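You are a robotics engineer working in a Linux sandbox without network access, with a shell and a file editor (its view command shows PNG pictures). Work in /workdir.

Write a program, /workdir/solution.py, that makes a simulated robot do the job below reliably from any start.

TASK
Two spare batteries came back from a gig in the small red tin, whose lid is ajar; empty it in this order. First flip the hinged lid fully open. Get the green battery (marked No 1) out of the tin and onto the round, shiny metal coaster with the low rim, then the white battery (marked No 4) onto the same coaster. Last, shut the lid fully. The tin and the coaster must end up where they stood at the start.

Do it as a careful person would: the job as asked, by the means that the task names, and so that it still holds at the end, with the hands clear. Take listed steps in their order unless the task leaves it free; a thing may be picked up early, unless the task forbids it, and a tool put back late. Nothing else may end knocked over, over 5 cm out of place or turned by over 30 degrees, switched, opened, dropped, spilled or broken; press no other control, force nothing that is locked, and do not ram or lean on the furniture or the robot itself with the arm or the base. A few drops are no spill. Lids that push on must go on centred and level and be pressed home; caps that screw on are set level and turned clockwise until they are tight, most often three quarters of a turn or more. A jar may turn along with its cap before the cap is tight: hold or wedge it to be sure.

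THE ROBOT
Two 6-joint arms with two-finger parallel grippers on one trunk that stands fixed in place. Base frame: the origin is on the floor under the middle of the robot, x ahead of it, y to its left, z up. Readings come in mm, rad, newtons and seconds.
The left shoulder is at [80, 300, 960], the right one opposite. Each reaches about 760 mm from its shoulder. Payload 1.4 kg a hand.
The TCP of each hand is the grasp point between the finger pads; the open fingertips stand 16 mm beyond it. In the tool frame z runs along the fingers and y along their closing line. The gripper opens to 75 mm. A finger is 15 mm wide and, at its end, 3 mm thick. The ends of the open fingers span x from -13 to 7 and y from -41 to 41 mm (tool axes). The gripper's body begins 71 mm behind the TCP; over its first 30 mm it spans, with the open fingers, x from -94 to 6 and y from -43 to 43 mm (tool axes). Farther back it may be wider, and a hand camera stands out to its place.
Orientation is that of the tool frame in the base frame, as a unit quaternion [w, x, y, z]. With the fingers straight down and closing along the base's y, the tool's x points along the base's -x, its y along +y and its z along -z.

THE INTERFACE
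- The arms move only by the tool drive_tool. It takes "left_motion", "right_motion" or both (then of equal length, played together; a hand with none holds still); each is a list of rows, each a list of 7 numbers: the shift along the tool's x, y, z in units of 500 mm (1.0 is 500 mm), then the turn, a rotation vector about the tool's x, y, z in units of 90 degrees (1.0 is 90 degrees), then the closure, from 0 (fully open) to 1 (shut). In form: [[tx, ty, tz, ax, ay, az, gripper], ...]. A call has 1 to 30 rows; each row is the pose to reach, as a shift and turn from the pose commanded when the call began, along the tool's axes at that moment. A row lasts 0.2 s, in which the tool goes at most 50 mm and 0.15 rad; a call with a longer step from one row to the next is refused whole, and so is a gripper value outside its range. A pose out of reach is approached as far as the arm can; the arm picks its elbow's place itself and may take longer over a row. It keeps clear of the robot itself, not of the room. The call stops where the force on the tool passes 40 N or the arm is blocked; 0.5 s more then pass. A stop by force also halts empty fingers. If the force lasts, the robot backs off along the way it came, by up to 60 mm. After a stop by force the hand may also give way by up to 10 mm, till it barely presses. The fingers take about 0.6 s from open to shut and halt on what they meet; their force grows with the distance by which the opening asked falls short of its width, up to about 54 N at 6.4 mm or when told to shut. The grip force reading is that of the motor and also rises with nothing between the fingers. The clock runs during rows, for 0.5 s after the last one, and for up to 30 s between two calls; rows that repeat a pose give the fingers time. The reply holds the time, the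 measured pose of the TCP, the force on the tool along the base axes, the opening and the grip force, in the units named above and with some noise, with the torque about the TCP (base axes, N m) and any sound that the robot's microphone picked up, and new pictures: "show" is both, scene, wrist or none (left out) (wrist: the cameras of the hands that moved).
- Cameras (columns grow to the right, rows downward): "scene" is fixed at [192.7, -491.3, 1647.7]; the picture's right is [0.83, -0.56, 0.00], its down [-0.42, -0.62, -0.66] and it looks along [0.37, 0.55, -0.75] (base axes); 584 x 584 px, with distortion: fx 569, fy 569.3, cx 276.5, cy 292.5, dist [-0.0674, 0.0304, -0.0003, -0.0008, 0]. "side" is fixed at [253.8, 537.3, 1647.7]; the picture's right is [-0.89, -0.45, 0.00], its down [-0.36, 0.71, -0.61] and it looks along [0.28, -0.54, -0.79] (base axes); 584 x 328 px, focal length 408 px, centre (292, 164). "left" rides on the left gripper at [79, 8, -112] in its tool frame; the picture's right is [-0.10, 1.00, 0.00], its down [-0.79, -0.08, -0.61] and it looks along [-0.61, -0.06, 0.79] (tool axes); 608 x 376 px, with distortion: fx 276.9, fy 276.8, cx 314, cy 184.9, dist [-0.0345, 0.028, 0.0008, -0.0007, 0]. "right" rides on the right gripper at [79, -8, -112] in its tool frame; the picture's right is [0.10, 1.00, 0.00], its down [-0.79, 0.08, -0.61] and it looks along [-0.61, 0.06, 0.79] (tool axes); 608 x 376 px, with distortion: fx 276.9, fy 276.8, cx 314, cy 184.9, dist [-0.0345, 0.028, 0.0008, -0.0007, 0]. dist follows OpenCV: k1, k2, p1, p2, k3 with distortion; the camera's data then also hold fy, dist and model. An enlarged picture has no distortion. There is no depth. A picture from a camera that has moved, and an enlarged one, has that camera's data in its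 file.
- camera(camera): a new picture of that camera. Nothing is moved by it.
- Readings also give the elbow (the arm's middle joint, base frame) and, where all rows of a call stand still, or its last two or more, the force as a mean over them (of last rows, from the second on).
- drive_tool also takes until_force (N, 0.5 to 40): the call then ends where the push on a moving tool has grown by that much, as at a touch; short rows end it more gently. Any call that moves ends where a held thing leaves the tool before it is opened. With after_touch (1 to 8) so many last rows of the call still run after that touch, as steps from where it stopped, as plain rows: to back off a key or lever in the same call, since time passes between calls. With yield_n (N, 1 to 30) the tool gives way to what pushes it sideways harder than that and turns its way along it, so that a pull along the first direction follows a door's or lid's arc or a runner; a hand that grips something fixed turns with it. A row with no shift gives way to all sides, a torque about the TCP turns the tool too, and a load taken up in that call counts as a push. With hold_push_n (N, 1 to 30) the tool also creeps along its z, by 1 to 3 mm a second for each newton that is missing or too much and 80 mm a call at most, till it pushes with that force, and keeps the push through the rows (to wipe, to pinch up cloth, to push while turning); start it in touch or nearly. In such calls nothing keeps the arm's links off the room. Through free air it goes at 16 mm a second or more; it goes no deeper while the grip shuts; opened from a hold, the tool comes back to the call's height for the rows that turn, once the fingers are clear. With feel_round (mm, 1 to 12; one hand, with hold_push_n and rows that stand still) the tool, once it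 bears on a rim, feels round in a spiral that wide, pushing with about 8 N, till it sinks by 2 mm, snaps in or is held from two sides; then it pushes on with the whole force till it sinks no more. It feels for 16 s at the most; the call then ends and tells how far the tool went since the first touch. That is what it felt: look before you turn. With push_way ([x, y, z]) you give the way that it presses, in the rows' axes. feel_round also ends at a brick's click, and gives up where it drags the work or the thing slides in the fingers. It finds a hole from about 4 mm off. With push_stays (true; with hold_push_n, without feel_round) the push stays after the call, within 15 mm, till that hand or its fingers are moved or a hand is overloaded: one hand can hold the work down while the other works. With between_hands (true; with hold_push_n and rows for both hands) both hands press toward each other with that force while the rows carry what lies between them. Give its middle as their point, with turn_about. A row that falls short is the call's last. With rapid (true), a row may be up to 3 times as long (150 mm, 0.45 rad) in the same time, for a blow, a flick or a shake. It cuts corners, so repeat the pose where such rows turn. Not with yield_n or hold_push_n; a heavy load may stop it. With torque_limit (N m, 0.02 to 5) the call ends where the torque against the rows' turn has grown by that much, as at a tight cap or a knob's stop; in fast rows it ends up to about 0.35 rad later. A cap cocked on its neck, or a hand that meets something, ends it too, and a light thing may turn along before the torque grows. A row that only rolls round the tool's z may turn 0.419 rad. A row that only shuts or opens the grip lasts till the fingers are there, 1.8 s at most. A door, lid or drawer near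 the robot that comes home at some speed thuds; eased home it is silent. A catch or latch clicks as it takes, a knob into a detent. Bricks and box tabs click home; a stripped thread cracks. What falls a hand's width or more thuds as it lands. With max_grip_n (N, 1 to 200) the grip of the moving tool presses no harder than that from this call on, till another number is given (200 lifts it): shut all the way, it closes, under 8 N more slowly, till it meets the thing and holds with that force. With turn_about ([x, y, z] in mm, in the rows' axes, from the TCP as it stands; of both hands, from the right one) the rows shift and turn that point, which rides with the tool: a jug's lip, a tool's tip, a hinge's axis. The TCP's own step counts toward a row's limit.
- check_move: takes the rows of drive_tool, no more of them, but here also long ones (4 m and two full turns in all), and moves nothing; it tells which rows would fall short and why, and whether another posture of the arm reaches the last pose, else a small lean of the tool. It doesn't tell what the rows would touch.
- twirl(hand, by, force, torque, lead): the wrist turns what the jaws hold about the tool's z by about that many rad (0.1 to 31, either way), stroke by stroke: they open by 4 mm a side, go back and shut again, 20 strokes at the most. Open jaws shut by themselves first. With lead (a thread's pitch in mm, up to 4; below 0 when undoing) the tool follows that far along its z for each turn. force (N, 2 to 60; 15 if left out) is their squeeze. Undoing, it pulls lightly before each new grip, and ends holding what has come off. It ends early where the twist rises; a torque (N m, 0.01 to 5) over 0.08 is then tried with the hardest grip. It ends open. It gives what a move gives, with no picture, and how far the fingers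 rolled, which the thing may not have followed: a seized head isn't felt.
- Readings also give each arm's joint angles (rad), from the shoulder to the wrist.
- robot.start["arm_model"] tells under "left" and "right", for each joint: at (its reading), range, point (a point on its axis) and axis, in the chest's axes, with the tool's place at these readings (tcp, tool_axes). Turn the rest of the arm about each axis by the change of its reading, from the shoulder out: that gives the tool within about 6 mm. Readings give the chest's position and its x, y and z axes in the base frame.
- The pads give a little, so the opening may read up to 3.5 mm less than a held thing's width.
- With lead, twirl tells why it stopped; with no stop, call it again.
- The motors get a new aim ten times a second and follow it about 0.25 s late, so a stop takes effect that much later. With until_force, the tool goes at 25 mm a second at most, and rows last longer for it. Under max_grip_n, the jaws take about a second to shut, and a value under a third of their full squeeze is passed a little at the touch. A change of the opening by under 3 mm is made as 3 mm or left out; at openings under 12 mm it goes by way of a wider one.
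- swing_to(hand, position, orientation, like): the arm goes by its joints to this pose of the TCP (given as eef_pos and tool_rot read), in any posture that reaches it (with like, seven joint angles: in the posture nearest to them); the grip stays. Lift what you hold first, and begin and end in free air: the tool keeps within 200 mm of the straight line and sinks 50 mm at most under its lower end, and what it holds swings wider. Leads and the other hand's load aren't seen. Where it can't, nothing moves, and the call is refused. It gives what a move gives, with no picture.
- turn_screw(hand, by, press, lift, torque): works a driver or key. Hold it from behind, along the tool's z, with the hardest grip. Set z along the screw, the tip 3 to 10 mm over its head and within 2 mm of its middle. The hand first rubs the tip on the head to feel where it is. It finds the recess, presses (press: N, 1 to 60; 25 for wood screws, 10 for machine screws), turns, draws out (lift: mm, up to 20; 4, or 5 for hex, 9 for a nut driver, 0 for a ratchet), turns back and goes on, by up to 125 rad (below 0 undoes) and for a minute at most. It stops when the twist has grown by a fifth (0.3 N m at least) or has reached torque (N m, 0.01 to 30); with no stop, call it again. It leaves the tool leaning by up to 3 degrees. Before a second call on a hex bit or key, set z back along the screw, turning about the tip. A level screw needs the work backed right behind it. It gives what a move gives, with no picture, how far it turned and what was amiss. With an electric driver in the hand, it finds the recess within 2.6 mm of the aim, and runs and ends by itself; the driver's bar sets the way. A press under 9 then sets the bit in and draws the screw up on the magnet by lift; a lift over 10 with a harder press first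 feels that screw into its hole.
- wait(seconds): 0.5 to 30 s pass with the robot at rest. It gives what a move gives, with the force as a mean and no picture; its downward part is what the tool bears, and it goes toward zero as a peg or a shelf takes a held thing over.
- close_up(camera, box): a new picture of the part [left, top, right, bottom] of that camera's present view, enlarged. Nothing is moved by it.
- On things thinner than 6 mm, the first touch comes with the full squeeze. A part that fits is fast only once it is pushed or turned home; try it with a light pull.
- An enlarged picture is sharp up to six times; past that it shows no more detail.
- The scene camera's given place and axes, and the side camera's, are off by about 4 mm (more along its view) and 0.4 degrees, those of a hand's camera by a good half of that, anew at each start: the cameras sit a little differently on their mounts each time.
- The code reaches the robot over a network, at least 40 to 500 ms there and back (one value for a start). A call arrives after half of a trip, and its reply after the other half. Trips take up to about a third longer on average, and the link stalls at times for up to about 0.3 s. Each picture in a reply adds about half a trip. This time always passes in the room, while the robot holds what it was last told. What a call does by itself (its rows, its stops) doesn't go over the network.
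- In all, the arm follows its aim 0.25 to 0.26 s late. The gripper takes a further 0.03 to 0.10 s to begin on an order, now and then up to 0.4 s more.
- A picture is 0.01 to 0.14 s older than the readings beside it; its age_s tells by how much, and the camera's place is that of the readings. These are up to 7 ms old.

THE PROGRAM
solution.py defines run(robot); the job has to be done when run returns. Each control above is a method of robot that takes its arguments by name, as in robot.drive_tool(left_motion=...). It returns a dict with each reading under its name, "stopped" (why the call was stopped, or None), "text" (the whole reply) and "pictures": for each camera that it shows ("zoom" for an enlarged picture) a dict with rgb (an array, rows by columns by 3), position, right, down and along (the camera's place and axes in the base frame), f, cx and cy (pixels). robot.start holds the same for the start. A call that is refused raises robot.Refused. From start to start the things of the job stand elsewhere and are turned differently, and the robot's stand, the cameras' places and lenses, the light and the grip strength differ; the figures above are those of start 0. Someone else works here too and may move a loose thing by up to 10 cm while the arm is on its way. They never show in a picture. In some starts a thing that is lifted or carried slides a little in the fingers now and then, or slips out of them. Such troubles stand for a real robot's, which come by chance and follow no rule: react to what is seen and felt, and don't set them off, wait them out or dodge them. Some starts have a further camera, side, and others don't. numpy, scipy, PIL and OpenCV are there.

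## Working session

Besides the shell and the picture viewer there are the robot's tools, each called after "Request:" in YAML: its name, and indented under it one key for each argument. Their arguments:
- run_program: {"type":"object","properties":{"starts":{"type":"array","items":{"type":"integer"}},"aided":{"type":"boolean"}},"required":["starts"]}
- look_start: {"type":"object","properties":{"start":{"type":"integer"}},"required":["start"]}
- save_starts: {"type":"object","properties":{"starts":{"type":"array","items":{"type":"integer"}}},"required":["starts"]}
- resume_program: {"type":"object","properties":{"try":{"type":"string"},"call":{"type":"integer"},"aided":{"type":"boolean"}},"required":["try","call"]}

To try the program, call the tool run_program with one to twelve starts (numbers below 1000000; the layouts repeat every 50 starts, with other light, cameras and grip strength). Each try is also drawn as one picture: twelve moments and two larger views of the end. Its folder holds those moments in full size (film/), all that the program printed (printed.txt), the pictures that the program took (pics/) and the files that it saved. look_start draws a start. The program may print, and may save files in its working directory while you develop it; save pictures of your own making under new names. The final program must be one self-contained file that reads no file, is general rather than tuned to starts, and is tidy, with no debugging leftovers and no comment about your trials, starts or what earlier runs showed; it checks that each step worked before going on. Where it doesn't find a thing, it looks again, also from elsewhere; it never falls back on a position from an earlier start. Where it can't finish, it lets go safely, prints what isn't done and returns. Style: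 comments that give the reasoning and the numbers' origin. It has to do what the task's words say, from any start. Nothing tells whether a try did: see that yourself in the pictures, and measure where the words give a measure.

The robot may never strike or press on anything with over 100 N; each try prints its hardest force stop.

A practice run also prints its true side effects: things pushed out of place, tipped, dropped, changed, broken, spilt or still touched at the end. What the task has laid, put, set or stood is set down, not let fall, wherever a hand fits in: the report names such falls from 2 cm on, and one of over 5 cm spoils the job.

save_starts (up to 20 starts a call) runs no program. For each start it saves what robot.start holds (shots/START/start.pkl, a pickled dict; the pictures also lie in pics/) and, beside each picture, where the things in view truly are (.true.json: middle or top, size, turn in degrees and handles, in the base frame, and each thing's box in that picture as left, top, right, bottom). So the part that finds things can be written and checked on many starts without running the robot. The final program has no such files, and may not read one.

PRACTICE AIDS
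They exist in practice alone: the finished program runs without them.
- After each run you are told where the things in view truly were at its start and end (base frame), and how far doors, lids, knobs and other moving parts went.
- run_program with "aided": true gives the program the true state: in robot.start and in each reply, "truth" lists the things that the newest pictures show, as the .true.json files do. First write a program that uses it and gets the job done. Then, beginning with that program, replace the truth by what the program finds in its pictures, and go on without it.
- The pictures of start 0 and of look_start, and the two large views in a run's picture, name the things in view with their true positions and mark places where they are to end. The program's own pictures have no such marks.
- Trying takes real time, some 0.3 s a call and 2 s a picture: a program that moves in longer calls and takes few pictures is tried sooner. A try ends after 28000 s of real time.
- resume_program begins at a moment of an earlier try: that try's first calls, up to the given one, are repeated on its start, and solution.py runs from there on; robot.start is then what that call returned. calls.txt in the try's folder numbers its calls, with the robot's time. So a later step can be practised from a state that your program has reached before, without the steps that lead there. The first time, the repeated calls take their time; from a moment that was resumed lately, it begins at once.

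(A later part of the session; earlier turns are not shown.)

```bash
cd /workdir/dev && cat p5.py
```

```text
# ------------------------------------------------------------------------------ the job

THINGS = {"tin": (TIN, tin_candidates), "coaster": (COASTER, coaster_candidates)}
ROUNDS = 20                                 # for each step; a relay and its check alone take three


class Job:
    def __init__(self, robot):
        self.robot = robot
        self.arms = {hand: Arm(robot, hand) for hand in SIDE}
        self.active = self.arms["left"]         # the arm that moved last
        self.fixed_cameras = [camera for camera in ("scene", "side") if camera in robot.start["pictures"]]
        self.estimate = Estimate.initial()
        self.batteries = {}                     # where each colour was last seen or laid
        self.lid_guesses = [LID_AJAR]
        self.eye, self.shunned = None, []       # where the last look was taken from, and those that didn't help
        self.load = None                        # the colour in hand, its grip, and the grip for the coaster
        self.regrip = False                     # the battery in hand wouldn't land, so it is to be taken anew
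        self.shoves_left = dict.fromkeys(THINGS, 9)      # 10 cm take three, and so do 50 degrees

    @property
    def x(self):
        return self.estimate.x

    def obstacles(self):
        return obstacles(self.x, self.batteries.values())

    def others(self, colour):
        return [battery for other, battery in self.batteries.items() if other != colour]

    def middle(self, thing):
        return np.r_[self.x[TIN], self.x[DESK] + 25] if thing == "tin" else coaster_centre(self.x) + COASTER_TOP * UP

    # ---- moving

    def take_over(self, arm):
        """Only one arm is over the desk at a time. On its first call it rises and checks its camera."""
        if arm is not self.active:
            self.park(self.active)
        self.active = arm
        if not arm.raised:
            views = [self.view(arm.hand, self.robot.start["pictures"][arm.hand])]
            arm.rise_to_home()
            arm.mount = calibrate_mount(arm.hand, views + [self.picture(arm.hand)])
        elif not arm.anchored:
            self.park(arm)
            arm.anchor()

    def travel(self, arm, q, room=15.0):
        via = plan_route(self.x, arm.hand, arm.q, q, max(arm.width, 0), self.obstacles(), arm.held, room)
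        arm.follow(via[1:], CARRYING if arm.held else FAST)

    def park(self, arm):
        if arm.raised and norm(arm.miss(arm.home)) > 25:
            self.travel(arm, arm.home, 25.0)

    def home_in(self, arm, place, relative, rise=0.0):
        """Take the hand to `rise` mm over a pose given in a place's frame, and correct it by sight.

        Returns the joint readings for the pose itself.
        """
        def goal():
            return joints_for(self.x, arm.hand, frame_of(self.x, place) @ relative)

        self.travel(arm, lifted(arm.hand, goal(), rise), 12.0 if arm.held else 15.0)
        for _ in range(3):
            # From this low the coaster's rim is a thin ellipse, half of it hidden: less of it has to fit.
            if place in THINGS and not self.confirm(place, arm.hand, 0.55 if place == "tin" else 0.45):
                raise Mishap(f"the {place} is not where it was")
            q = lifted(arm.hand, goal(), rise)
            off = norm(arm.miss(q)[:2])
            arm.settle(q, 8.0 if rise else 3.0)
            if off < 2.5:
                break
        return goal()

    # ---- looking

    def view(self, camera, picture):
        if camera in self.fixed_cameras:
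            given = pose(np.stack([picture[axis] for axis in ("right", "down", "along")], 1), picture["position"])
            return View(camera, picture, lambda x: nudge(x[ERRORS[camera]], given[:3, 3]) @ given)
        arm = self.arms[camera]
        q, mount = arm.q, arm.mount
        view = View(camera, picture, lambda x: true_pose(x, camera, q) @ mount)
        parts = [*finger_slices(arm.width).reshape(2, -1, 3), corners(*BODY)] + ([arm.held.hull()] if arm.held else [])
        return view.without(carry(inv(mount), part) for part in parts)

    def picture(self, camera):
        return self.view(camera, self.robot.camera(camera=camera)["pictures"][camera])

    def close_up(self, camera, point, radius):
        """An enlarged picture of what lies within the radius of a point."""
        whole = self.view(camera, self.robot.start["pictures"][camera])      # only for its geometry
        size = np.array(whole.free.shape[::-1])
        half = size * np.clip(radius * whole.scale(self.x, point) / size[1], 1 / 12, 1 / 2)
        centre = np.clip(whole.project(self.x, point[None])[0], half, size - half)
        box = [int(edge) for edge in (*(centre - half), *(centre + half))]
        return self.view(camera, self.robot.close_up(camera=camera, box=box)["pictures"]["zoom"])

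    def fit(self, thing, view, prior, any_yaw=False):
        if view.camera in SIDE:
            prior = prior.loosened(ERRORS[view.camera], ARM_DRIFT)
        if thing == "coaster":
            hulls = [carry(inv(view.place(self.x)), battery.hull()) for battery in self.batteries.values()]
            fitted, quality = fit_coaster(view.without(hulls), prior)
        else:
            # The tin is not quite its model, so each side of it tells slightly different angles.
            prior = prior.loosened([YAW, LID], deg([0.2, 0.5]))
            yaws = prior.x[YAW] + deg(np.arange(0, 360, 15) if any_yaw else [0])
            fitted, quality = fit_tin(view, prior, yaws, self.lid_guesses)
        return fitted, quality, prior.surprise(fitted)

    def adopt(self, fitted):
        """Take over a new estimate; the batteries go along with what they lie on."""
        for colour, battery in self.batteries.items():
            place = place_of(self.x, battery.centre)
            self.batteries[colour] = battery.moved(frame_of(fitted.x, place) @ inv(frame_of(self.x, place)))
        self.estimate = fitted

    def confirm(self, thing, camera, least=0.7):
        """Refine the estimate with a close-up and return it. None if the thing is not where it was."""
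        view = self.close_up(camera, self.middle(thing), 75)
        fitted, quality, surprise = self.fit(thing, view, self.estimate)
        if quality < least or surprise > 6:
            return None
        self.adopt(fitted)
        if thing == "tin":
            self.lid_guesses = [self.x[LID]]
        return view

    def overviews(self):
        """Sets of pictures to search in: first those to be had without moving, then the hands' from over the desk."""
        yield map(self.picture, self.fixed_cameras + [self.active.hand] * self.active.raised)
        for ahead, hand in itertools.product((540, 660), SIDE):
            self.go_look(self.arms[hand], np.array([ahead, 60 * SIDE[hand], self.x[DESK]]), 110)
            yield [self.picture(hand)]

    def search(self, thing):
        """Find a thing with no regard to where it was."""
        index, candidates = THINGS[thing]
        unknown = self.estimate.loosened(index, [100, 100])
        if thing == "tin":
            unknown = unknown.loosened([YAW, LID], [1, 1])
        for views in self.overviews():
            best = None, 0.72                   # other round things fit the coaster's rim by up to 0.7
            for view, place in ((view, place) for view in views for _, place in candidates(view, self.x)):
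                close = self.close_up(view.camera, np.r_[place, self.x[DESK] + 15], 90)
                fit = self.fit(thing, close, unknown.with_values(index, place), any_yaw=True)
                best = max(best, fit, key=lambda fit: fit[1])
                if best[1] > 0.9:
                    break
            if best[0]:
                return self.adopt(best[0])
        raise Mishap(f"the {thing} was not found")

    def go_look(self, arm, target, room):
        self.take_over(arm)
        cost, T = plan_look(self.x, arm.hand, arm.q, target, self.obstacles(), room, self.shunned)
        if np.isfinite(cost):
            if not arm.held:
                arm.closure = 0.0
            self.travel(arm, joints_for(self.x, arm.hand, T), room)
            self.eye = (T @ arm.mount)[:3, 3]

    def inspect(self, thing, arm):
        """Measure a thing with a hand's camera and return the picture. If it isn't there, search for it."""
        if not arm.calibrated and thing == "coaster":
            self.inspect("tin", arm)            # its outline tells far more than a circle does
        # Till the arm's error is known, the hand may be 25 mm from where it seems to be.
        self.go_look(arm, self.middle(thing), 20 if arm.calibrated else 45)
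        view = self.confirm(thing, arm.hand, 0.6 if thing == "tin" else 0.7)      # glare blurs the lid's edges
        if not view:
            # Either the thing has moved, or the arm's error is not what it seemed.
            self.estimate = self.estimate.loosened(ERRORS[arm.hand], ARM_SPREAD / 3)
            self.search(thing)
            raise Mishap(f"the {thing} was not seen where it was expected")
        arm.calibrated = True
        return view

    def spot(self, colour, view, places, around, radius):
        """Whether the picture shows the battery lying at one of these places. If so, it is noted there."""
        battery, score = find_battery(view, self.x, colour, around, radius, self.batteries.get(colour))
        if score < LEAST_SCORE[colour] or place_of(self.x, battery.centre) not in places:
            return False
        self.batteries[colour] = battery
        return True

    def last_place(self, colour):
        return place_of(self.x, self.batteries[colour].centre) if colour in self.batteries else "tin"

    def examine(self, thing, arm, wanted=None):
        """Measure the tin or the coaster and the batteries that lie there. Returns their colours."""
        view = self.inspect(thing, arm)
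        colours = [colour for colour in PAINT if colour == wanted or self.last_place(colour) == thing]
        return [colour for colour in colours if self.spot(colour, view, [thing], self.middle(thing), 35)]

    def spot_on_mat(self, colour, arm, around):
        self.go_look(arm, around, 30)
        for thing in THINGS:                    # whichever is in sight tells where the camera is
            self.confirm(thing, arm.hand)
        return self.spot(colour, self.close_up(arm.hand, around, 80), ["mat"], around, 55)

    def locate(self, colour, arm):
        """Measure a battery: where it should be, else wherever it has got to."""
        expected = self.last_place(colour)
        if expected == "mat":
            self.inspect("tin", arm)            # it stands close by, and emptying it may have shifted it
            if self.spot_on_mat(colour, arm, self.batteries[colour].centre):
                return
        for thing in sorted(THINGS, key=lambda thing: thing != expected):
            if colour in self.examine(thing, arm, colour):
                return
        between = np.r_[(self.x[TIN] + self.x[COASTER]) / 2, self.x[DESK]]
        for view in itertools.chain.from_iterable(self.overviews()):
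            if view.camera in self.fixed_cameras:
                view = self.close_up(view.camera, between, 220)
            # On the coaster it needn't be measured closely, and its glare may well have hidden it from the hand.
            if self.spot(colour, view, ["mat", "coaster"], between, 220):
                if self.last_place(colour) == "coaster" or self.spot_on_mat(colour, arm, self.batteries[colour].centre):
                    return
        raise Mishap(f"the {colour} battery was not found")

    def survey(self):
        for thing in THINGS:
            self.search(thing)
            for camera in self.fixed_cameras:
                self.confirm(thing, camera)
        self.estimate = self.estimate.with_first_places()
        return True

    # ---- keeping the tin and the coaster in their places

    def astray(self, thing):
        """Whether it is further from its first place than handling explains. Batteries on it make a push a risk."""
        loaded = any(self.last_place(colour) == thing for colour in self.batteries)
        return norm(way_back(self.x, thing)) > (20 if loaded else 10) or turn_back(self.x, thing) != 0

    def put_back(self, thing):
        """True once the thing stands in its first place, or can't be got there; otherwise it gets a push toward it."""
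        if not self.astray(thing) or not self.shoves_left[thing]:
            return True
        cost, hand = min((plan_shove(self.x, hand, thing, self.batteries.values())[0], hand) for hand in SIDE)
        if not np.isfinite(cost):
            return True
        if self.load:
            self.lay(aside=True)
            return False
        arm = self.arms[hand]
        self.shoves_left[thing] -= 1
        self.examine(thing, arm)
        cost, path, angle = plan_shove(self.x, hand, thing, self.batteries.values())
        if not np.isfinite(cost):
            raise Mishap(f"there is no way to push the {thing}")
        path = inv(frame_of(self.x, thing)) @ path
        arm.set_opening(0.0, max_grip_n=LIGHT_GRIP)
        arm.sink_to(self.home_in(arm, thing, path[0], HOVER))
        behind, touching, end = frame_of(self.x, thing) @ path
        index, push = THINGS[thing][0], (end - touching)[:3, 3]
        self.adopt(self.estimate.with_values([*index, YAW], np.r_[self.x[index] + push[:2], self.x[YAW] + angle]))
        self.jog(thing, 8.0)
        via = joints_for(self.x, hand, np.array([touching, end]))
        arm.follow(via, GENTLE)
        # Dragging on the mat holds the soft arm back by up to 8 mm; any more is a snag, not to be forced.
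        lag = np.clip(arm.miss(via[1]) @ unit(push), 0, 8)
        arm.follow([joints_for(self.x, hand, shifted(end, lag * unit(push)))], GENTLE)
        clear = joints_for(self.x, hand, shifted(behind, push))
        arm.follow([clear, lifted(hand, clear, HOVER)], SLOW)
        self.examine(thing, arm)
        return False

    # ---- the lid

    def swing_lid(self, goal):
        """True once the lid is seen to be at the goal angle; otherwise it gets a push toward it."""
        def there():
            # A picture tells the angle to about 0.6 degrees; only the shut lid can be pressed against its stop.
            return self.x[LID] > goal - deg(1.5) if goal else self.x[LID] < deg(1)

        arm = self.active
        if not there():
            arm = self.arms[min(SIDE, key=lambda hand: plan_stroke(self.x, hand, self.batteries.values(), goal)[0])]
        self.inspect("tin", arm)
        if there():
            return True
        cost, path = plan_stroke(self.x, arm.hand, self.batteries.values(), goal)
        if not np.isfinite(cost):
            raise Mishap("there is no way to push the lid")
        path, opening = inv(tin_frame(self.x)) @ path, goal > self.x[LID]
        arm.set_opening(0.0, max_grip_n=LIGHT_GRIP)
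        self.home_in(arm, "tin", path[0])
        path, outward = tin_frame(self.x) @ path, (tin_frame(self.x) @ lid_frame(goal))[:3, 2]
        via = joints_for(self.x, arm.hand, path)
        # Unseen, the fingertip is good to about 4 mm: opening stops 5 mm short, shutting aims 6 mm further (3 N).
        end = joints_for(self.x, arm.hand, shifted(path[-5], (-5 if opening else -6) * outward))
        self.lid_guesses = np.linspace(self.x[LID], goal, 5)
        self.estimate = self.estimate.loosened([*TIN, YAW, LID], [3, 3, deg(3), 1])
        arm.follow(via[1:4], SLOW)
        arm.settle(via[3], 3.0)
        arm.follow(via[4:-5], SLOW)
        arm.follow([end], GENTLE)
        self.estimate = self.estimate.with_values(LID, goal)
        if opening:
            self.ease_lid(arm, goal, outward)
        arm.follow(via[-4:] + arm.q - via[-5], SLOW)
        return False

    def ease_lid(self, arm, goal, outward):
        """The last degrees go by sight: against the stop, a push too light to feel (under 1 N) would tip the tin."""
        for _ in range(6):
            if not self.confirm("tin", arm.hand, 0.55) or self.x[LID] > goal - deg(0.7):
                return
            # The tip is 44 mm or more from the hinge, so this push can't be too long.
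            T = shifted(true_pose(self.x, arm.hand, arm.q), 38 * (goal - self.x[LID]) * outward)
            self.estimate = self.estimate.loosened([*TIN, LID], [0.5, 0.5, deg(5)])
            arm.follow([joints_for(self.x, arm.hand, T)], SLOW)

    # ---- the batteries

    def move_battery(self, colour):
        """True once the battery is seen lying on the coaster; otherwise it is brought one leg nearer."""
        if not self.put_back("coaster"):
            return False
        if self.load:
            for thing in THINGS:                        # laying it down went wrong
                self.examine(thing, self.active)
        else:
            self.locate(colour, self.active)
            battery = self.batteries[colour]
            if on_coaster(self.x, battery.centre, -10.0):       # nearer to the edge it may tip or roll off
                return True
            if in_tin(self.x, battery.centre) and self.x[LID] < LID_OPEN - deg(10):
                self.swing_lid(LID_OPEN)
                return False
            grip, taker = plan_carry(self.x, battery, self.others(colour))
            if not grip:
                if on_coaster(self.x, battery.centre):
                    return True
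                raise Mishap(f"the {colour} battery or the coaster is out of reach")
            # The hand that does it has to see both ends of the way itself.
            self.examine("coaster", self.arms[grip.hand])
            self.locate(colour, self.arms[grip.hand])
            self.pick(colour, grip, taker)
        self.lay(aside=self.regrip)
        return False

    def pick(self, colour, grip, taker):
        arm, battery = self.arms[grip.hand], self.batteries[colour]
        cost, T, width = plan_pick(self.x, grip, battery, self.others(colour))
        if not np.isfinite(cost):
            raise Mishap(f"there is no way to take the {colour} battery")
        place = place_of(self.x, battery.centre)
        self.take_over(arm)
        arm.set_opening(width)
        q = self.home_in(arm, place, inv(frame_of(self.x, place)) @ T, HOVER)
        arm.sink_to(q)
        arm.set_opening(0.0, max_grip_n=FIRM_GRIP)
        self.jog(place)
        if not arm.holds_battery():
            closed_to = arm.width
            arm.set_opening(width)
            raise Mishap(f"the fingers closed to {closed_to:.0f} mm instead of on the {colour} battery")
        cap_ahead = np.sign(grip.battery.moved(T).axis @ battery.axis)
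        arm.held, self.load = Battery(grip.battery.centre, cap_ahead * grip.battery.axis), (colour, grip, taker)
        del self.batteries[colour]
        self.regrip = False
        arm.follow([lifted(arm.hand, q, HOVER + DROOP)], SLOW)      # or it might hook the tin's wall

    def lay(self, aside=False):
        """Lay the battery in hand on the coaster or, if told to or its grip doesn't suit that, on the mat."""
        colour, grip, taker = self.load
        arm, others = self.arms[grip.hand], self.others(colour)
        choices = [coaster_spots(self.x, grip, others), relay_spots(self.x, taker, others)]
        for spots in choices if grip is taker and not aside else choices[::-1]:
            _, T = plan_release(self.x, grip, *spots, others)
            if T is not None:
                break
        else:
            raise Mishap(f"there is no way to lay the {colour} battery down")
        place = place_of(self.x, arm.held.moved(T).centre)
        self.take_over(arm)
        q = self.home_in(arm, place, inv(frame_of(self.x, place)) @ T, HOVER)
        if not arm.holds_battery():
            raise Mishap(f"the {colour} battery slipped out of the fingers")
        # Held this loosely, a battery that has tilted in the fingers comes level as it lands.
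        arm.set_opening(0.0, max_grip_n=LOOSE_GRIP)
        self.jog(place)
        try:
            arm.sink_to(q)
        except Mishap:
            self.regrip = True
            raise
        arm.let_go()
        T = true_pose(self.x, arm.hand, q)
        self.batteries[colour] = arm.held.moved(T)
        arm.held = self.load = None
        if place == "coaster" and overhang(self.x, grip.battery.moved(T).frame()) > SLIGHT_OVERHANG:
            q = self.push_in(colour, grip, q)
        arm.follow([lifted(arm.hand, q, HOVER)], SLOW)

    def push_in(self, colour, grip, q):
        """Slide the battery just let go in over the coaster's edge, by its end.

        It doesn't roll that way, and the shut fingers need hardly reach further than they did in
        holding it. Takes and returns the joint readings that the arm is to be at.
        """
        arm = self.arms[grip.hand]
        T = true_pose(self.x, arm.hand, q)
        laid = grip.battery.moved(T).frame()
        way, push = laid[:3, 0], min(overhang(self.x, laid) + 5, grip.overlap + 4)
        end = np.r_[(laid[:3, 3] - CELL_HALF * way)[:2], self.middle("coaster")[2] + CELL_RADIUS]
        # No higher than the end's middle, or the fingers may ride up on it and tip the battery.
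        touching = shifted(T, np.minimum(end - carry(T, NOSE)[0], [np.inf, np.inf, 0]))
        behind, pushed, clear = joints_for(self.x, arm.hand, shifted(touching, np.outer([-6, push, push - 8], way)))
        arm.set_opening(BACKING_WIDTH)
        arm.follow([joints_for(self.x, arm.hand, shifted(T, -(grip.overlap + 7) * way))], GENTLE)
        arm.set_opening(0.0, max_grip_n=LIGHT_GRIP)
        arm.settle(behind, 3.0)
        self.batteries[colour] = self.batteries[colour].moved(pose(np.eye(3), push * way))
        arm.follow([pushed], GENTLE)
        arm.follow([clear], GENTLE)
        return clear

    def jog(self, place, by=2.0):
        """The tin and the coaster are light: fingers at work on them shift them by some mm and degrees."""
        if place == "tin":
            self.estimate = self.estimate.loosened([*TIN, YAW], [by, by, deg(by)])
        elif place == "coaster":
            self.estimate = self.estimate.loosened(COASTER, [by, by])

    # ---- when things go wrong

    def back_off(self):
        for arm in self.arms.values():
            if arm.held and not arm.holds_battery():
                arm.held = self.load = None
        arm = self.active
        if arm.raised and true_pose(self.x, arm.hand, arm.q)[2, 3] < self.x[DESK] + 60:
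            arm.follow([lifted(arm.hand, arm.q, 25.0)], SLOW)

    def repeat(self, step):
        """Run a step, which looks before it acts, till it sees that it is done."""
        for _ in range(ROUNDS):
            try:
                if step():
                    return
            except (Mishap, self.robot.Refused) as mishap:
                print("Trying again:", mishap)
                if self.eye is not None:
                    self.shunned.append(self.eye)
                with contextlib.suppress(Mishap, self.robot.Refused):
                    self.back_off()
        raise Failed("it went wrong too often")

    def leave(self):
        """True once nothing is in a hand and the hands are clear of the desk."""
        if self.load:
            self.lay(aside=True)
        self.park(self.active)
        return True


def run(robot):
    job = Job(robot)

    def both_on_coaster():
        return job.move_battery("green") and job.move_battery("white")

    steps = [("find the tin and the coaster", job.survey),
             ("open the lid", lambda: job.swing_lid(LID_OPEN)),
             ("lay the green battery on the coaster", lambda: job.move_battery("green")),
             ("lay the white battery on the coaster", both_on_coaster),
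             ("shut the lid", lambda: job.swing_lid(0.0) and job.put_back("tin")),
             ("see that both batteries still lie on the coaster", both_on_coaster)]
    try:
        while steps:
            job.repeat(steps[0][1])
            print("Done:", steps.pop(0)[0])
        for thing in filter(job.astray, THINGS):
            print(f"Not done: putting the {thing} back in its place")
    except Failed as reason:
        print(f"Stopped, as {reason}. Not done:", "; ".join(name for name, _ in steps))
    try:
        job.repeat(job.leave)
    except Failed as reason:
        print(f"Not done: taking the hands clear, as {reason}.")
```

```bash
cd /workdir/dev && cat p1.py
```

```text
"""Empty the pick tin: open its lid, lay both batteries on the coaster, shut the lid.

The arms' readings are off by up to 2 cm and 6 degrees, far more than the 6 mm between
the two batteries. So the program keeps one Kalman estimate of the things' places and of
the arms' errors, and corrects it with every picture by fitting the outlines of the tin
and the coaster, whose sizes are known. Every pose is picked from a grid of candidates by
reach and by clearance. Each step looks first, acts, and repeats till it sees that it is
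done; a tin or coaster that has left its place is slid back to it.

Lengths are in mm and angles in rad unless stated otherwise.
"""
import contextlib
import copy
import itertools

import cv2
import numpy as np
from scipy.spatial.distance import cdist
from scipy.spatial.transform import Rotation

deg = np.radians
inv = np.linalg.inv
UP = np.array([0.0, 0.0, 1.0])


class Mishap(Exception):
    """Something did not go as planned; the step looks again and starts over."""


class Failed(Exception):
    """A step of the job could not be done."""


# ------------------------------------------------------------------------------ geometry
# All of these take single values or stacks of them.

def norm(v):
    return np.linalg.norm(v, axis=-1)


def unit(v):
    return np.asarray(v) / (norm(v)[..., None] + 1e-12)


def turn(axis, angle):
    """Rotation about axis 0 (x), 1 (y) or 2 (z)."""
    i, j = (axis + 1) % 3, (axis + 2) % 3
    R = np.zeros(np.shape(angle) + (3, 3))
    R[..., axis, axis] = 1
    R[..., i, i] = R[..., j, j] = np.cos(angle)
    R[..., j, i], R[..., i, j] = np.sin(angle), -np.sin(angle)
    return R


def from_rotvec(v):
    return Rotation.from_rotvec(v).as_matrix()


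def to_rotvec(R):
    return Rotation.from_matrix(R).as_rotvec()


def pose(R, p):
    T = np.zeros(np.broadcast_shapes(R.shape[:-2], np.shape(p)[:-1]) + (4, 4))
    T[..., :3, :3], T[..., :3, 3], T[..., 3, 3] = R, p, 1
    return T


def carry(T, points):
    """The points (n x 3) moved by the pose T."""
    return points @ np.swapaxes(T[..., :3, :3], -1, -2) + T[..., None, :3, 3]


def shifted(T, by):
    return pose(T[..., :3, :3], T[..., :3, 3] + by)


def nudge(six, about):
    """A small shift and turn about a point, as a pose."""
    R = from_rotvec(six[3:])
    return pose(R, six[:3] + about - R @ about)


def grid(*axes):
    """All combinations of the values, one array for each argument."""
    return [a.ravel() for a in np.meshgrid(*axes, indexing="ij")]


def corners(low, high):
    return np.array(list(itertools.product(*zip(low, high))), float)


def attitude(heading, lean, roll=0.0):
    """Fingers down, leaned out toward a heading, then rolled about their own axis."""
    return turn(2, heading) @ turn(1, np.pi - lean) @ turn(2, roll)


# ---------------------------------------------------------------------------- the robot
# Link sizes and joint ranges as robot.start["arm_model"] gives them. The six joints are
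# counted as: heading, shoulder, elbow, wrist pitch, wrist sideways, roll.

SIDE = {"left": 1.0, "right": -1.0}
UPPER_ARM, FOREARM, WRIST_LINK, SHOULDER_OUT = 264.0, 252.2, 74.1, 20.0
ELBOW_STRAIGHT = 0.24
WRIST_TO_TCP = np.array([44.0, 0.0, 166.2])
# 0.05 rad inside the ranges, and the elbow 0.2 rad (3 mm) short of straight, where it would flip.
JOINT_LOW = np.array([-1.5, -1.0, ELBOW_STRAIGHT + 0.2, -1.48, -1.48, -2.0])
JOINT_HIGH = np.array([1.5, 1.6, 3.0, 1.48, 1.48, 2.0])
LONGEST_SPAN = np.sqrt(UPPER_ARM**2 + FOREARM**2 + 2 * UPPER_ARM * FOREARM * np.cos(0.18))
FULL_WIDTH = 75.0


def arm_base(hand):
    return np.array([60.0, 300.0 * SIDE[hand], 960.0])


def forward(hand, q):
    heading, shoulder, elbow, pitch, sideways, roll = np.moveaxis(q, -1, 0)
    fore, wrist = shoulder + elbow - ELBOW_STRAIGHT, shoulder + elbow + pitch
    links = ((UPPER_ARM, shoulder), (FOREARM, fore), (WRIST_LINK, wrist))
    out = SHOULDER_OUT + sum(length * np.sin(a) for length, a in links)
    up = sum(length * np.cos(a) for length, a in links)
    centre = np.stack([out * np.cos(heading), out * np.sin(heading), up], -1)
    R = turn(2, heading) @ turn(1, wrist) @ turn(0, -sideways) @ turn(2, roll)
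    return pose(R, arm_base(hand) + centre + R @ WRIST_TO_TCP)


def joints(hand, T):
    """Joint angles for a tool pose. Beyond reach they fall short of it, with the elbow just past its limit."""
    R = T[..., :3, :3]
    x, y, z = np.moveaxis(T[..., :3, 3] - R @ WRIST_TO_TCP - arm_base(hand), -1, 0)
    heading = np.arctan2(y, x)
    S = turn(2, -heading) @ R
    wrist = np.arctan2(S[..., 0, 2], S[..., 2, 2]) % (2 * np.pi)
    sideways = np.arcsin(np.clip(S[..., 1, 2], -1, 1))
    roll = np.arctan2(S[..., 1, 0], S[..., 1, 1])
    out = np.hypot(x, y) - SHOULDER_OUT - WRIST_LINK * np.sin(wrist)
    up = z - WRIST_LINK * np.cos(wrist)
    span, slope = np.minimum(np.hypot(out, up), LONGEST_SPAN), np.arctan2(out, up)

    def angle_at(near, far):
        return np.arccos(np.clip((near**2 + span**2 - far**2) / (2 * near * span), -1, 1))

    shoulder = slope - angle_at(UPPER_ARM, FOREARM)
    elbow = slope + angle_at(FOREARM, UPPER_ARM) - shoulder + ELBOW_STRAIGHT
    return np.stack([heading, shoulder, elbow, wrist - shoulder - elbow, sideways, roll], -1)


def camera_mount(hand):
    """A hand camera's nominal pose in the tool frame (columns: right, down, along)."""
    along = unit([-0.61, -0.0595 * SIDE[hand], 0.79])
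    right = unit(np.cross(along, UP))
    return pose(np.stack([right, np.cross(along, right), along], 1), [79.4, 7.8 * SIDE[hand], -112.6])


# A finger's shape in the tool frame, measured in side and front pictures of the gripper:
# its edge toward the camera is straight, the other edge flares, and it thickens from 3 mm.
FINGER_Z = np.array([-64.0, -58, -50, -37, -27, -12, 3, 16])
FINGER_FLARE = np.array([-94.0, -94, -75, -52, -44, -32, -19, -7])
FINGER_THICK = np.array([21.0, 21, 21, 17, 13, 7.5, 5, 3])
FINGER_EDGE = 6.5
FINGERTIP = np.array([0.0, 0.0, 16.0])
NOSE = np.array([[FINGER_FLARE[-1], 0.0, 16.0]])     # the corner that leads when the shut fingers lean out
BODY = np.array([[-94.0, -43, -92], [8, 43, -62]])
# The wrist motors and the camera's cube as (centre, radius) balls.
BALLS = [(np.array([-44.0, 0, z]), 32.0) for z in (-115, -155, -195, -235)]
CAMERA_BALL = 17.0
# The body and camera sit 60 to 150 mm behind the tips, where a degree or two of error
# shows, so they count as this much bigger than they are.
BULK_MARGIN = 4.0


def finger_slices(width):
    """Corners of the fingers' cross-sections: finger x slice x 4 x 3."""
    return np.array([[[(x, side * (width / 2 + y), z) for x in (flare, FINGER_EDGE) for y in (0, thick)]
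                      for z, flare, thick in zip(FINGER_Z, FINGER_FLARE, FINGER_THICK)]
                     for side in (-1, 1)])


def hand_balls(hand):
    mount = camera_mount(hand)
    cube = mount[:3, 3] - 11 * mount[:3, 2]
    stalk = [(np.array([x, 0, -125.0]), 8.0) for x in (0, 20, 40, 60)]
    return BALLS + stalk + [(cube, CAMERA_BALL)]


def with_radius(points, radius):
    """Points as balls (x, y, z, radius)."""
    return np.column_stack([points, np.full(len(points), radius)])


def finger_outline(width):
    return with_radius(finger_slices(width).reshape(-1, 3), 0.0)


def bulk_outline(hand):
    """Balls that bound the hand behind its fingers, to test it against the desk."""
    balls = [(*centre, radius + BULK_MARGIN) for centre, radius in hand_balls(hand)]
    return np.vstack([with_radius(corners(*BODY), BULK_MARGIN), balls])


def hand_distance(hand, width, points):
    """Distance of points (tool frame) from the hand; below zero inside it."""
    def solid(*faces):
        outside = np.sqrt(sum(np.maximum(f, 0)**2 for f in faces))
        return outside + np.minimum(np.maximum.reduce(faces), 0)

    x, y, z = np.moveaxis(points, -1, 0)
    gap = np.abs(y) - width / 2
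    # 0.76 and 0.95 are the cosines of the flare's and the back's slopes.
    finger = solid(np.maximum(x - FINGER_EDGE, 0.76 * (np.interp(z, FINGER_Z, FINGER_FLARE) - x)),
                   np.maximum(-gap, 0.95 * (gap - np.interp(z, FINGER_Z, FINGER_THICK))),
                   np.maximum(z - FINGER_Z[-1], FINGER_Z[0] - z))
    bulk = solid(*(np.maximum(low - v, v - high) for v, low, high in zip((x, y, z), *BODY)))
    for (cx, cy, cz), radius in hand_balls(hand):
        bulk = np.minimum(bulk, np.sqrt((x - cx)**2 + (y - cy)**2 + (z - cz)**2) - radius)
    return np.minimum(finger, bulk - BULK_MARGIN)


# --------------------------------------------------------------------------- the things
# Sizes as fitted to close-ups from many sides. The tin's frame: origin under its middle,
# x along the hinge, y toward the hinge. The lid's frame: the same when shut, but with its
# origin on the hinge.

TIN_BOX = np.array([[-45.0, -30, 0], [45, 30, 19.4]])
TIN_FLOOR = 2.0
HINGE = np.array([0.0, 32, 21])
LID_BOXES = np.array([[[-47.4, -64.3, -0.6], [47.4, 0.5, 0.7]],      # plate
                      [[-47.4, -64.3, -7.1], [47.4, -63.3, 0.7]],    # front skirt
                      [[-11.6, -68.8, -1.0], [11.6, -63.3, 0.5]]])   # thumb tab
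LID_AJAR, LID_OPEN = deg(30), deg(114)    # the hinge's stop is at 115 degrees
# What lies on the coaster rests level with its rim, which therefore stops nothing from rolling off.
COASTER_RADIUS, COASTER_TOP = 43.0, 8.0
CELL_RADIUS, CELL_HALF = 7.0, 25.0        # an AA battery
DESK_HEIGHT = 933.0                       # only the first guess: the estimate refines it


def lid_frame(angle):
    return pose(turn(0, -np.asarray(angle)), HINGE)


def circle(radius, z, count):
    a = np.arange(count) * 2 * np.pi / count
    return np.stack([radius * np.cos(a), radius * np.sin(a), np.full(count, z)], 1)


def box_edges(box, step):
    """Points along a box's twelve edges, and each one's edge direction."""
    points, directions = [], []
    for axis, size in enumerate(box[1] - box[0]):
        count = int(size / step)
        for others, k in itertools.product(itertools.product((0, 1), repeat=2), range(count)):
            points.append(box[0] + np.insert(np.array(others, float), axis, (k + 0.5) / count) * (box[1] - box[0]))
            directions.append(np.eye(3)[axis])
    return np.array(points), np.array(directions)


class Battery:
    """A battery's middle and axis, in the base frame or (when held) in the tool frame."""

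    def __init__(self, centre, axis):
        self.centre, self.axis = centre, axis

    def moved(self, T):
        return Battery(T[:3, :3] @ self.centre + T[:3, 3], T[:3, :3] @ self.axis)

    def frame(self):
        """For a battery that lies flat: x along it, z up."""
        return pose(turn(2, np.arctan2(self.axis[1], self.axis[0])), self.centre)

    def balls(self):
        # Balls out to 4 mm from the ends cover the square shoulders well enough.
        along = np.linspace(4 - CELL_HALF, CELL_HALF - 4, 11)[:, None]
        return with_radius(self.centre + along * self.axis, CELL_RADIUS)

    def hull(self):
        side = unit(np.cross(self.axis, [0.1, 0.1, 1]))
        axes = np.array([side, np.cross(self.axis, side), self.axis])
        return self.centre + np.vstack([circle(CELL_RADIUS, end, 8) for end in (-CELL_HALF, CELL_HALF)]) @ axes

    def distance(self, points):
        along = np.clip((points - self.centre) @ self.axis, 4 - CELL_HALF, CELL_HALF - 4)
        return norm(points - self.centre - along[..., None] * self.axis) - CELL_RADIUS


# ------------------------------------------------------------------------- the estimate
# One state vector: for each arm six joint offsets and a shift and turn of its base; for
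# each fixed camera a shift and turn; the tin's x, y, yaw and lid angle; the coaster's x, y;
# the desk's height; and the tin's x, y, yaw and the coaster's x, y as they were at the start.

ERRORS = {"left": np.arange(0, 12), "right": np.arange(12, 24),
          "scene": np.arange(24, 30), "side": np.arange(30, 36)}
TIN, YAW, LID, COASTER, DESK = np.arange(36, 38), 38, 39, np.arange(40, 42), 42
FIRST_TIN, FIRST_YAW, FIRST_COASTER = np.arange(43, 45), 45, np.arange(46, 48)
# Spreads as found by comparing readings with pictures; the wrist joints err most.
ARM_SPREAD = np.r_[deg([0.5, 0.5, 0.7, 2.5, 1.5, 2.0]), [4.0] * 3, deg([0.4] * 3)]
CAMERA_SPREAD = np.r_[[4.0] * 3, deg([0.4] * 3)]
# Backlash and flexing, which change from one posture to the next.
ARM_DRIFT = np.r_[deg([0.15, 0.1, 0.1, 0.2, 0.2, 0.2]), [0.5] * 3, [0.0] * 3]


def tin_frame(x):
    return pose(turn(2, x[YAW]), np.r_[x[TIN], x[DESK]])


def coaster_centre(x):
    return np.r_[x[COASTER], x[DESK]]


def frame_of(x, place):
    """The frame that whatever lies in the tin, on the coaster or on the mat moves along with."""
    if place == "tin":
        return tin_frame(x)
    return pose(np.eye(3), coaster_centre(x) if place == "coaster" else x[DESK] * UP)


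def way_back(x, thing):
    """From where the tin or the coaster stands to where it stood at the start."""
    return np.r_[x[FIRST_TIN] - x[TIN] if thing == "tin" else x[FIRST_COASTER] - x[COASTER], 0.0]


def turn_back(x, thing):
    """The turn that the tin needs. As turning also shifts it, 20 of the 30 degrees allowed are let pass."""
    angle = (x[FIRST_YAW] - x[YAW] + np.pi / 2) % np.pi - np.pi / 2     # shut, it looks alike both ways round
    return angle if thing == "tin" and abs(angle) > deg(20) else 0.0


def in_tin(x, points):
    return (np.abs((points[..., :2] - x[TIN]) @ turn(2, x[YAW])[:2, :2]) < TIN_BOX[1, :2]).all(-1)


def on_coaster(x, points, margin=0.0):
    return norm(points[..., :2] - x[COASTER]) < COASTER_RADIUS + margin


def place_of(x, point):
    return "tin" if in_tin(x, point) else "coaster" if on_coaster(x, point) else "mat"


def floor_under(x, points, margin=0.0):
    return x[DESK] + TIN_FLOOR * in_tin(x, points) + COASTER_TOP * on_coaster(x, points, margin)


def true_pose(x, hand, q):
    """Where the tool really is when the joints read q."""
    error = x[ERRORS[hand]]
    return nudge(error[6:], arm_base(hand)) @ forward(hand, q + error[:6])


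def linearised(function, x, active):
    """A function's value at the state x, and its slopes along the active parts of the state."""
    value = function(x)
    J = np.zeros((len(value), len(x)))
    for i in active:
        J[:, i] = (function(x + 1e-5 * (np.arange(len(x)) == i)) - value) / 1e-5
    return value, J


class Estimate:
    """The state x with its covariance P. Methods return a new estimate."""

    def __init__(self, x, P):
        self.x, self.P = x, P

    @staticmethod
    def initial():
        spread = np.r_[ARM_SPREAD, ARM_SPREAD, CAMERA_SPREAD, CAMERA_SPREAD, 100, 100, 1, 1, 100, 100, 8, [1] * 5]
        return Estimate(np.zeros(len(spread)), np.diag(spread**2)).with_values([LID, DESK], [LID_AJAR, DESK_HEIGHT])

    def loosened(self, index, spread):
        P = self.P.copy()
        P[index, index] += np.square(spread)
        return Estimate(self.x, P)

    def with_values(self, index, values):
        x = self.x.copy()
        x[index] = values
        return Estimate(x, self.P)

    def with_first_places(self):
        """Note where the things stand now. Being part of the state, the note gains from later corrections."""
        A, notes = np.eye(len(self.x)), [*FIRST_TIN, FIRST_YAW, *FIRST_COASTER]
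        A[notes] = A[[*TIN, YAW, *COASTER]]
        return Estimate(A @ self.x, A @ self.P @ A.T).loosened(notes, 0.01)

    def surprise(self, later):
        """By how many standard deviations, all told, a later estimate differs from this one."""
        change = later.x - self.x
        return np.sqrt(change @ np.linalg.solve(self.P, change))

    def updated(self, misfit, around, active, noise, weight=1.0, cutoff=np.inf):
        """Kalman update that drives misfit(x) to zero, linearised at the state `around`.

        Misfits beyond the cutoff lose weight (Cauchy), so stray edges do little harm.
        """
        r, J = linearised(misfit, around, active)
        x, prior = around, inv(self.P)
        for k in range(6):
            w = weight / noise**2 / (1 + ((r + J @ (x - around)) * (2 + k) / cutoff)**2)
            P = inv(prior + J.T @ (J * w[:, None]))
            x = self.x - P @ J.T @ (w * (r + J @ (self.x - around)))
        return Estimate(x, (P + P.T) / 2)
```

```bash
cd /workdir/dev && cat dbg.py; echo ------; cat exp4.py; echo ------; cat peek.py; echo ------; cat inj6.py; echo -----; cat t_two.py; echo ----; cat res.sh; ls; ls ../runs | tail -30
```

```text
# ---------------- development only
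import pickle,time,traceback,builtins
_log=open('log.txt','w')
def print(*a):
    builtins.print(*a,file=_log,flush=True)
    if str(a[0]).startswith(('Trying','Stopped','Not done','DROP')):builtins.print(*a)
np.set_printoptions(suppress=True,linewidth=200,precision=1)
_n=[0];_G={}
def _draw(view,x,name,extra=(),outl=True):
    im=np.clip(view.rgb,0,255).astype(np.uint8)[...,::-1].copy();im[view.free==0]//=2
    for o in(tin_outline,coaster_outline)*outl:
        px,_=o(view,x)
        for u,v in px(x):cv2.circle(im,(int(u*8),int(v*8)),6,(0,255,0),-1,cv2.LINE_AA,3)
    for u,v in extra:cv2.circle(im,(int(u*8),int(v*8)),12,(255,0,255),-1,cv2.LINE_AA,3)
    _n[0]+=1;cv2.imwrite(f'd{_n[0]:02d}_{name}.jpg',im)
def _save(job,view,tag,**kw):
    raw=dict(view.raw);raw['rgb']=cv2.imencode('.png',np.ascontiguousarray(raw['rgb']))[1]
    d=dict(camera=view.camera,raw=raw,free=cv2.imencode('.png',view.free)[1],x=job.estimate.x,P=job.estimate.P,lids=job.lid_guesses,tag=tag,
           batteries={k:(b.centre,b.axis) for k,b in job.batteries.items()},truth=_G.get('truth'),**kw)
    if view.camera in SIDE:a=job.arms[view.camera];d.update(q=a.q,mount=a.mount,width=a.width,held=a.held and (a.held.centre,a.held.axis))
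    pickle.dump(d,open(f'v{_n[0]:02d}.pkl','wb'))
_vi=View.__init__
def _vinit(self,camera,picture,place):_vi(self,camera,picture,place);self.raw=picture
View.__init__=_vinit
_fit=Job.fit
def _f(self,thing,view,prior,any_yaw=False):
    _G['job']=self
    t=time.time();r=_fit(self,thing,view,prior,any_yaw);x=r[0].x
    _draw(view,x,thing+'_'+view.camera);_save(self,view,thing,prior=(prior.x,prior.P),any_yaw=any_yaw,fitted=(x,r[0].P))
    print(f'  [{_n[0]}] fit {thing} {view.camera} q {r[1]:.2f} s {r[2]:.1f} tin {x[TIN]} yaw {np.degrees(x[YAW])%360-360:.1f} lid {np.degrees(x[LID]):.1f} co {x[COASTER]} desk {x[DESK]:.1f} {time.time()-t:.1f}s')
    return r
Job.fit=_f
_fb=find_battery
def find_battery(view,x,colour,around,radius,last=None):
    t=time.time();b,s=_fb(view,x,colour,around,radius,last)
    if b:
        _draw(view,x,'b_'+colour,view.project(x,b.centre+np.array([-25,17.5,25])[:,None]*b.axis),False);_save(_G['job'],view,'battery',colour=colour,around=around,radius=radius,found=(b.centre,b.axis,s))
        tr=[np.array(k['centre']) for k in (_G.get('truth') or []) if 'battery' in k['name'] and 'centre' in k]
        tr=min(tr,key=lambda c:norm(c-b.centre)) if tr else None
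        print(f'  [{_n[0]}] {colour} {s:.2f} {place_of(x,b.centre)} {b.centre} yaw {np.degrees(np.arctan2(b.axis[1],b.axis[0])):.0f} true {tr} {time.time()-t:.1f}s')
    return b,s
_fo=Arm.follow
def _follow(self,via,step):
    try:_fo(self,via,step)
    finally:print(f'    {self.hand} to {forward(self.hand,via[-1])[:3,3]} miss {self.miss(via[-1])} w {self.width} t {self.t} F {self.F}')
Arm.follow=_follow
_so=Arm.set_opening
def _seto(self,width,**o):
    _so(self,width,**o);print(f'    open {width} -> {self.width} t {self.t}')
    if _G.get('film') and self.raised and true_pose(_G['job'].x,self.hand,self.q)[2,3]<975:
        j=_G['job'];p=true_pose(j.x,self.hand,self.q)[:3,3]
        for c in [self.hand]+j.fixed_cameras[:1]:
            v=j.close_up(c,p,60);_draw(v,j.x,'grip_'+c,(),False);_save(j,v,'grip')
            print(f'  [{_n[0]}] TRUE',[k['centre'] for k in (_G.get('truth') or []) if 'battery' in k['name'] or 'coaster' in k['name']])
Arm.set_opening=_seto
_rd=Arm.read
def _read(self,reply):
    _rd(self,reply);self.t=reply['t'];self.F=reply[self.hand+'_force']
    odd=[l for l in reply['text'].split('\n') if l.strip() and not l.startswith(('t:','left_','right_','chest')) and 'joints allow' not in l]
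    if odd and reply is not self.robot.start:print('TEXT',' | '.join(odd)[:300])
Arm.read=_read
def _gname(g):
    k=GRIPS.index(g)%30;return '%s %d/%d'%(g.hand,(15,25,35,43,50)[k//6],(-15,-8,0,9,15,21)[k%6])
_pc=plan_carry
def plan_carry(x,b,o):
    t=time.time();r=_pc(x,b,o);print(f'PLAN {_gname(r[0])} -> {_gname(r[1])} {time.time()-t:.1f}s' if r[0] else 'NO PLAN');return r
_pk=Job.pick
def _pick(self,colour,g,tk):
    c,T,w=plan_pick(self.x,g,self.batteries[colour],self.others(colour));print(f'PICK {colour} cost {c:.1f} w {w} at {T[:3,3]}');return _pk(self,colour,g,tk)
Job.pick=_pick
_ly=Job.lay
def _lay(self,aside=False):
    colour,g,tk=self.load;o=self.others(colour)
    c,T=plan_release(self.x,g,*(coaster_spots(self.x,g,o) if g is tk and not aside else relay_spots(self.x,tk,o)),o)
    if T is not None:
        B=T@inv(g.pose);print(f'LAY {colour} cost {c:.1f} at {B[:3,3]} yaw {np.degrees(np.arctan2(B[1,0],B[0,0])):.0f} twist {np.degrees(np.arcsin(B[2,1])):.0f} slope {np.degrees(np.arcsin(-B[2,0])):.0f}')
    return _ly(self,aside)
Job.lay=_lay
class _Proxy:
    def __init__(s,r):s._r=r;s.start=r.start;s.Refused=r.Refused
    def __getattr__(s,k):
        f=getattr(s._r,k)
        def g(**kw):
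            r=f(**kw)
            if r.get('truth'):_G['truth']=r['truth']['things'] if isinstance(r['truth'],dict) else r['truth']
            return r
        return g
_run=run
def run(robot):
    _run(_Proxy(robot))
_ps=plan_shove
def plan_shove(x,hand,thing,b):
    c,p,an=_ps(x,hand,thing,b)
    tr=[k['centre'] for k in (_G.get('truth') or []) if 'battery' in k['name'] or 'coaster' in k['name']]
    print(f'SHOVE {thing} {hand} cost {c:.1f} back {way_back(x,thing)[:2]} yaw {np.degrees(x[YAW]):.0f} push {(p[2]-p[1])[:2,3]}',f'turn {np.degrees(an):.0f} of {np.degrees(turn_back(x,thing)):.0f}',tr if np.isfinite(c) else '');return c,p,an
------

def run(robot):
    np.set_printoptions(suppress=True,linewidth=250,precision=1)
    arm=Arm(robot,'right');arm.raised=True;arm.closure=1.0
    arm.anchor()
    T0=pose(Rotation.from_quat(np.roll([0.494,-0.53,0.679,-0.12],-1)).as_matrix(),np.array([733.9,-55.6,939.5]))
    out=turn(2,0.389)[:,0];back=-turn(2,deg(54))[:,0]
    rng=np.random.default_rng(0)
    def st():
        r=robot.wait(seconds=0.5);arm.read(r);return np.array([arm.reading[2,3],1000*r['right_joint angles'][3]])
    for variant in ('air','reading','press'):
      for b in (0,5):
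        Z=[];E=[];Z0=[];T=[]
        for n in range(7):
            q=joints('right',shifted(T0,(b+rng.uniform(0,2))*back))
            try:
                arm.follow([lifted('right',q,15)],SLOW)
                arm.set_opening(13.8,max_grip_n=LOOSE_GRIP)
                if variant!='air':arm.sink_to(q)
                if variant=='reading':arm.play([arm.reading])
                arm.come_to_rest();a=st()
                arm.set_opening(RELEASE_WIDTH);t=arm.reading[2,3]-a[0];c=st()
                Z.append(c[0]-a[0]);E.append(c[1]-a[1]);Z0.append(a[0]-940);T.append(t)
            except Mishap as m:print(m)
        print(variant,b,'e',a[1],'w',arm.width,'z0',np.array(Z0),'\n   dz at end of call',np.array(T),'later',np.array(Z),'de',np.array(E).round())
------
import numpy as np, cv2
def run(robot):
    def st(r,tag):print(tag,r['t'],r['right_eef_pos'],r['right_force'],r['right_joint angles'],r['right_width'])
    st(robot.start,'start')
    for k in range(6):st(robot.wait(seconds=0.5),'wait')
    for k in range(5):st(robot.drive_tool(right_motion=[[0,0,0,0,0,0,1]]),'row')
    for k in range(3):st(robot.wait(seconds=0.5),'wait')
    for k in range(2):st(robot.drive_tool(right_motion=[[0,0,0,0,0,0,1]]*4),'rows')
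------

# truth after each part of a lay on the coaster
def _where(job,colour):
    t=job.robot.camera(camera='scene').get('truth');t=t['things'] if isinstance(t,dict) else t
    co=[k['centre'] for k in t if 'coaster' in k['name']];b=_G['laid']
    bs=[k for k in t if 'battery' in k['name']]
    if not co or not bs:return 'unseen'
    R=turn(2,np.arctan2(b.axis[1],b.axis[0]))
    return ' '.join('(%.0f,%.0f,%.0f|%.0f)'%(*((np.array(k['centre'])-np.r_[co[0][:2],948])@R),(k.get('turn') or k.get('yaw') or 0)%180) for k in sorted(bs,key=lambda k:norm(np.array(k['centre'])-b.centre)) if norm(np.array(k['centre'])-co[0])<120)
_lg=Arm.let_go
def _letgo(self):
    j=_G['job'];_G['laid']=self.held.moved(true_pose(j.x,self.hand,self.q));_G['on']=on_coaster(j.x,_G['laid'].centre,5)
    if _G['on']:print('ROLL down',_where(j,None),'z %.1f e %.2f t %.1f'%(self.reading[2,3],self.q[2],self.t))
    _lg(self)
    if _G['on']:print('ROLL free',_where(j,None),'z %.1f t %.1f'%(self.reading[2,3],self.t))
Arm.let_go=_letgo
_pi=Job.push_in
def _pushin(self,colour,grip,q):
    f0,s0=Arm.follow,Arm.set_opening
    def f(a,via,step):f0(a,via,step);print('ROLL move',_where(self,None),'z %.1f e %.2f'%(a.reading[2,3],a.q[2]))
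    def s(a,w,**o):s0(a,w,**o);print('ROLL open',w,_where(self,None),'z %.1f'%a.reading[2,3])
    Arm.follow,Arm.set_opening=f,s
    try:return _pi(self,colour,grip,q)
    finally:Arm.follow,Arm.set_opening=f0,s0
Job.push_in=_pushin
-----
__name__='x';exec(open('t_plan.py').read())
def gname(g):
    k=GRIPS.index(g)%30;return '%s%d/%d'%(g.hand[0],(15,25,35,43,50)[k//6],(-15,-8,0,9,15,21)[k%6])
def best(x,oth,only=None):
    out=[]
    for g in GRIPS:
        if g.overlap>30 and only is not None:continue
        S,C=coaster_spots(x,g,oth)
        if only is not None:
            S,C=spots_for(x,g,only)
        c,T=plan_release(x,g,S,C,oth);out.append((c+g.cost,g,T))
    c,g,T=min(out,key=lambda o:o[0])
    if T is None:return None,'NONE'
    nb=g.battery.moved(T);B=T@inv(g.pose);tw=np.arcsin(B[2,1])
    fall=nb.centre[2]-floor_under(x,nb.centre)-7;nb.centre[2]-=fall;nb.axis=unit(nb.axis*[1,1,0])
    side=unit(np.cross(UP,nb.axis));nb.centre+=fall*np.tan(tw)*side
    d=nb.centre-coaster_centre(x);ask=np.degrees(np.arctan2(nb.axis[1],nb.axis[0])-bearing(g.hand,x[COASTER]))
    s=f'{gname(g)} c{c:.1f} ({d@nb.axis:.0f},{d@side:.0f}) a{ask:.0f} t{np.degrees(tw):.0f} f{fall:.1f} e{joints_for(x,g.hand,T)[2]:.2f}'
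    oh=overhang(x,nb.frame())
    if oh>2:nb.centre+=min(oh+5,g.overlap+4)*0.9*nb.axis
    return nb,s
def spots_for(x,grip,ac):
    askew,along,across=grid(deg(np.arange(-48,49,8)),[0,-6,-12,-17,-26,-29,-32,-35],[-ac,ac])
    R=turn(2,bearing(grip.hand,x[COASTER])+askew);middle=coaster_centre(x)+(COASTER_TOP+CELL_RADIUS)*UP
    spots=pose(R,middle+along[:,None]*R[:,:,0]+across[:,None]*R[:,:,1])
    cost=np.minimum(0.25*squeeze(1-overhang(x,spots),4),grip.overlap**2/60)
    cost+=squeeze(COASTER_RADIUS-6-np.hypot(along,across),2.5)+np.where(across*askew>0,np.inf,0)
    return spots[np.isfinite(cost)],cost[np.isfinite(cost)]
if __name__=='x' and len(sys.argv)>1:
  for s in map(int,sys.argv[1:]):
    x,_=state(s,114);print(s,x[COASTER].round())
    for ac in (12,8,4,0):
        nb,o=best(x,[],ac);print('  ',ac,o,'||',best(x,[nb])[1],flush=True)
----
#!/bin/bash
# summary of runs
for d in /workdir/runs/$1*; do echo "== $(basename $d)"; cut -c1-150 $d/log.txt | grep "^LAY\|^SHOVE\|^DROP\|^PICK\|Trying\|Stopped\|Not done\|TEXT\|NO PLAN\|Trace\|Error" | sed 's/  */ /g' | grep -v "heard: thud"; done
base.py
cal1.pkl
cal1.py
cal2.py
cal3.py
dbg.py
e1.py
e10.py
e11.py
e12.py
e13.py
e2.py
e3.py
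e4.py
e5.py
e6.py
e7.py
e8.py
e9.py
e_push.py
exp1.py
exp2.py
exp3.py
exp4.py
film.py
fing.pkl
fing.py
grid.py
inj.py
inj2.py
inj3.py
inj4.py
inj5.py
inj6.py
lib1.py
mk.sh
mkres.py
off.py
old
p1.py
p2.py
p3.py
p4.py
p5.py
peek.py
r1.py
r2.py
reach.py
res.sh
show.sh
st1.py
t_any.py
t_b.py
t_b2.py
t_b3.py
t_b4.py
t_b5.py
t_b6.py
t_c.py
t_carry.py
t_edge.py
t_find.py
t_fr.py
t_kin.py
t_pert.py
t_plan.py
t_push.py
t_r.py
t_r2.py
t_relay.py
t_roll.py
t_sh.py
t_t.py
t_tv.py
t_two.py
t_v.py
t_w.py
tile.py
trk.py
060_start712
060_start726
060_start746
060_start748
061_start712
062_start712
063_start712
064_start712
065_start712
066_start712
067_start712
068_start712
069_start535
069_start551
069_start712
069_start726
069_start748
070_start738
070_start739
070_start742
070_start743
070_start747
070_start751
070_start752
070_start762
070_start776
070_start785
070_start794
070_start798
071_start712
```

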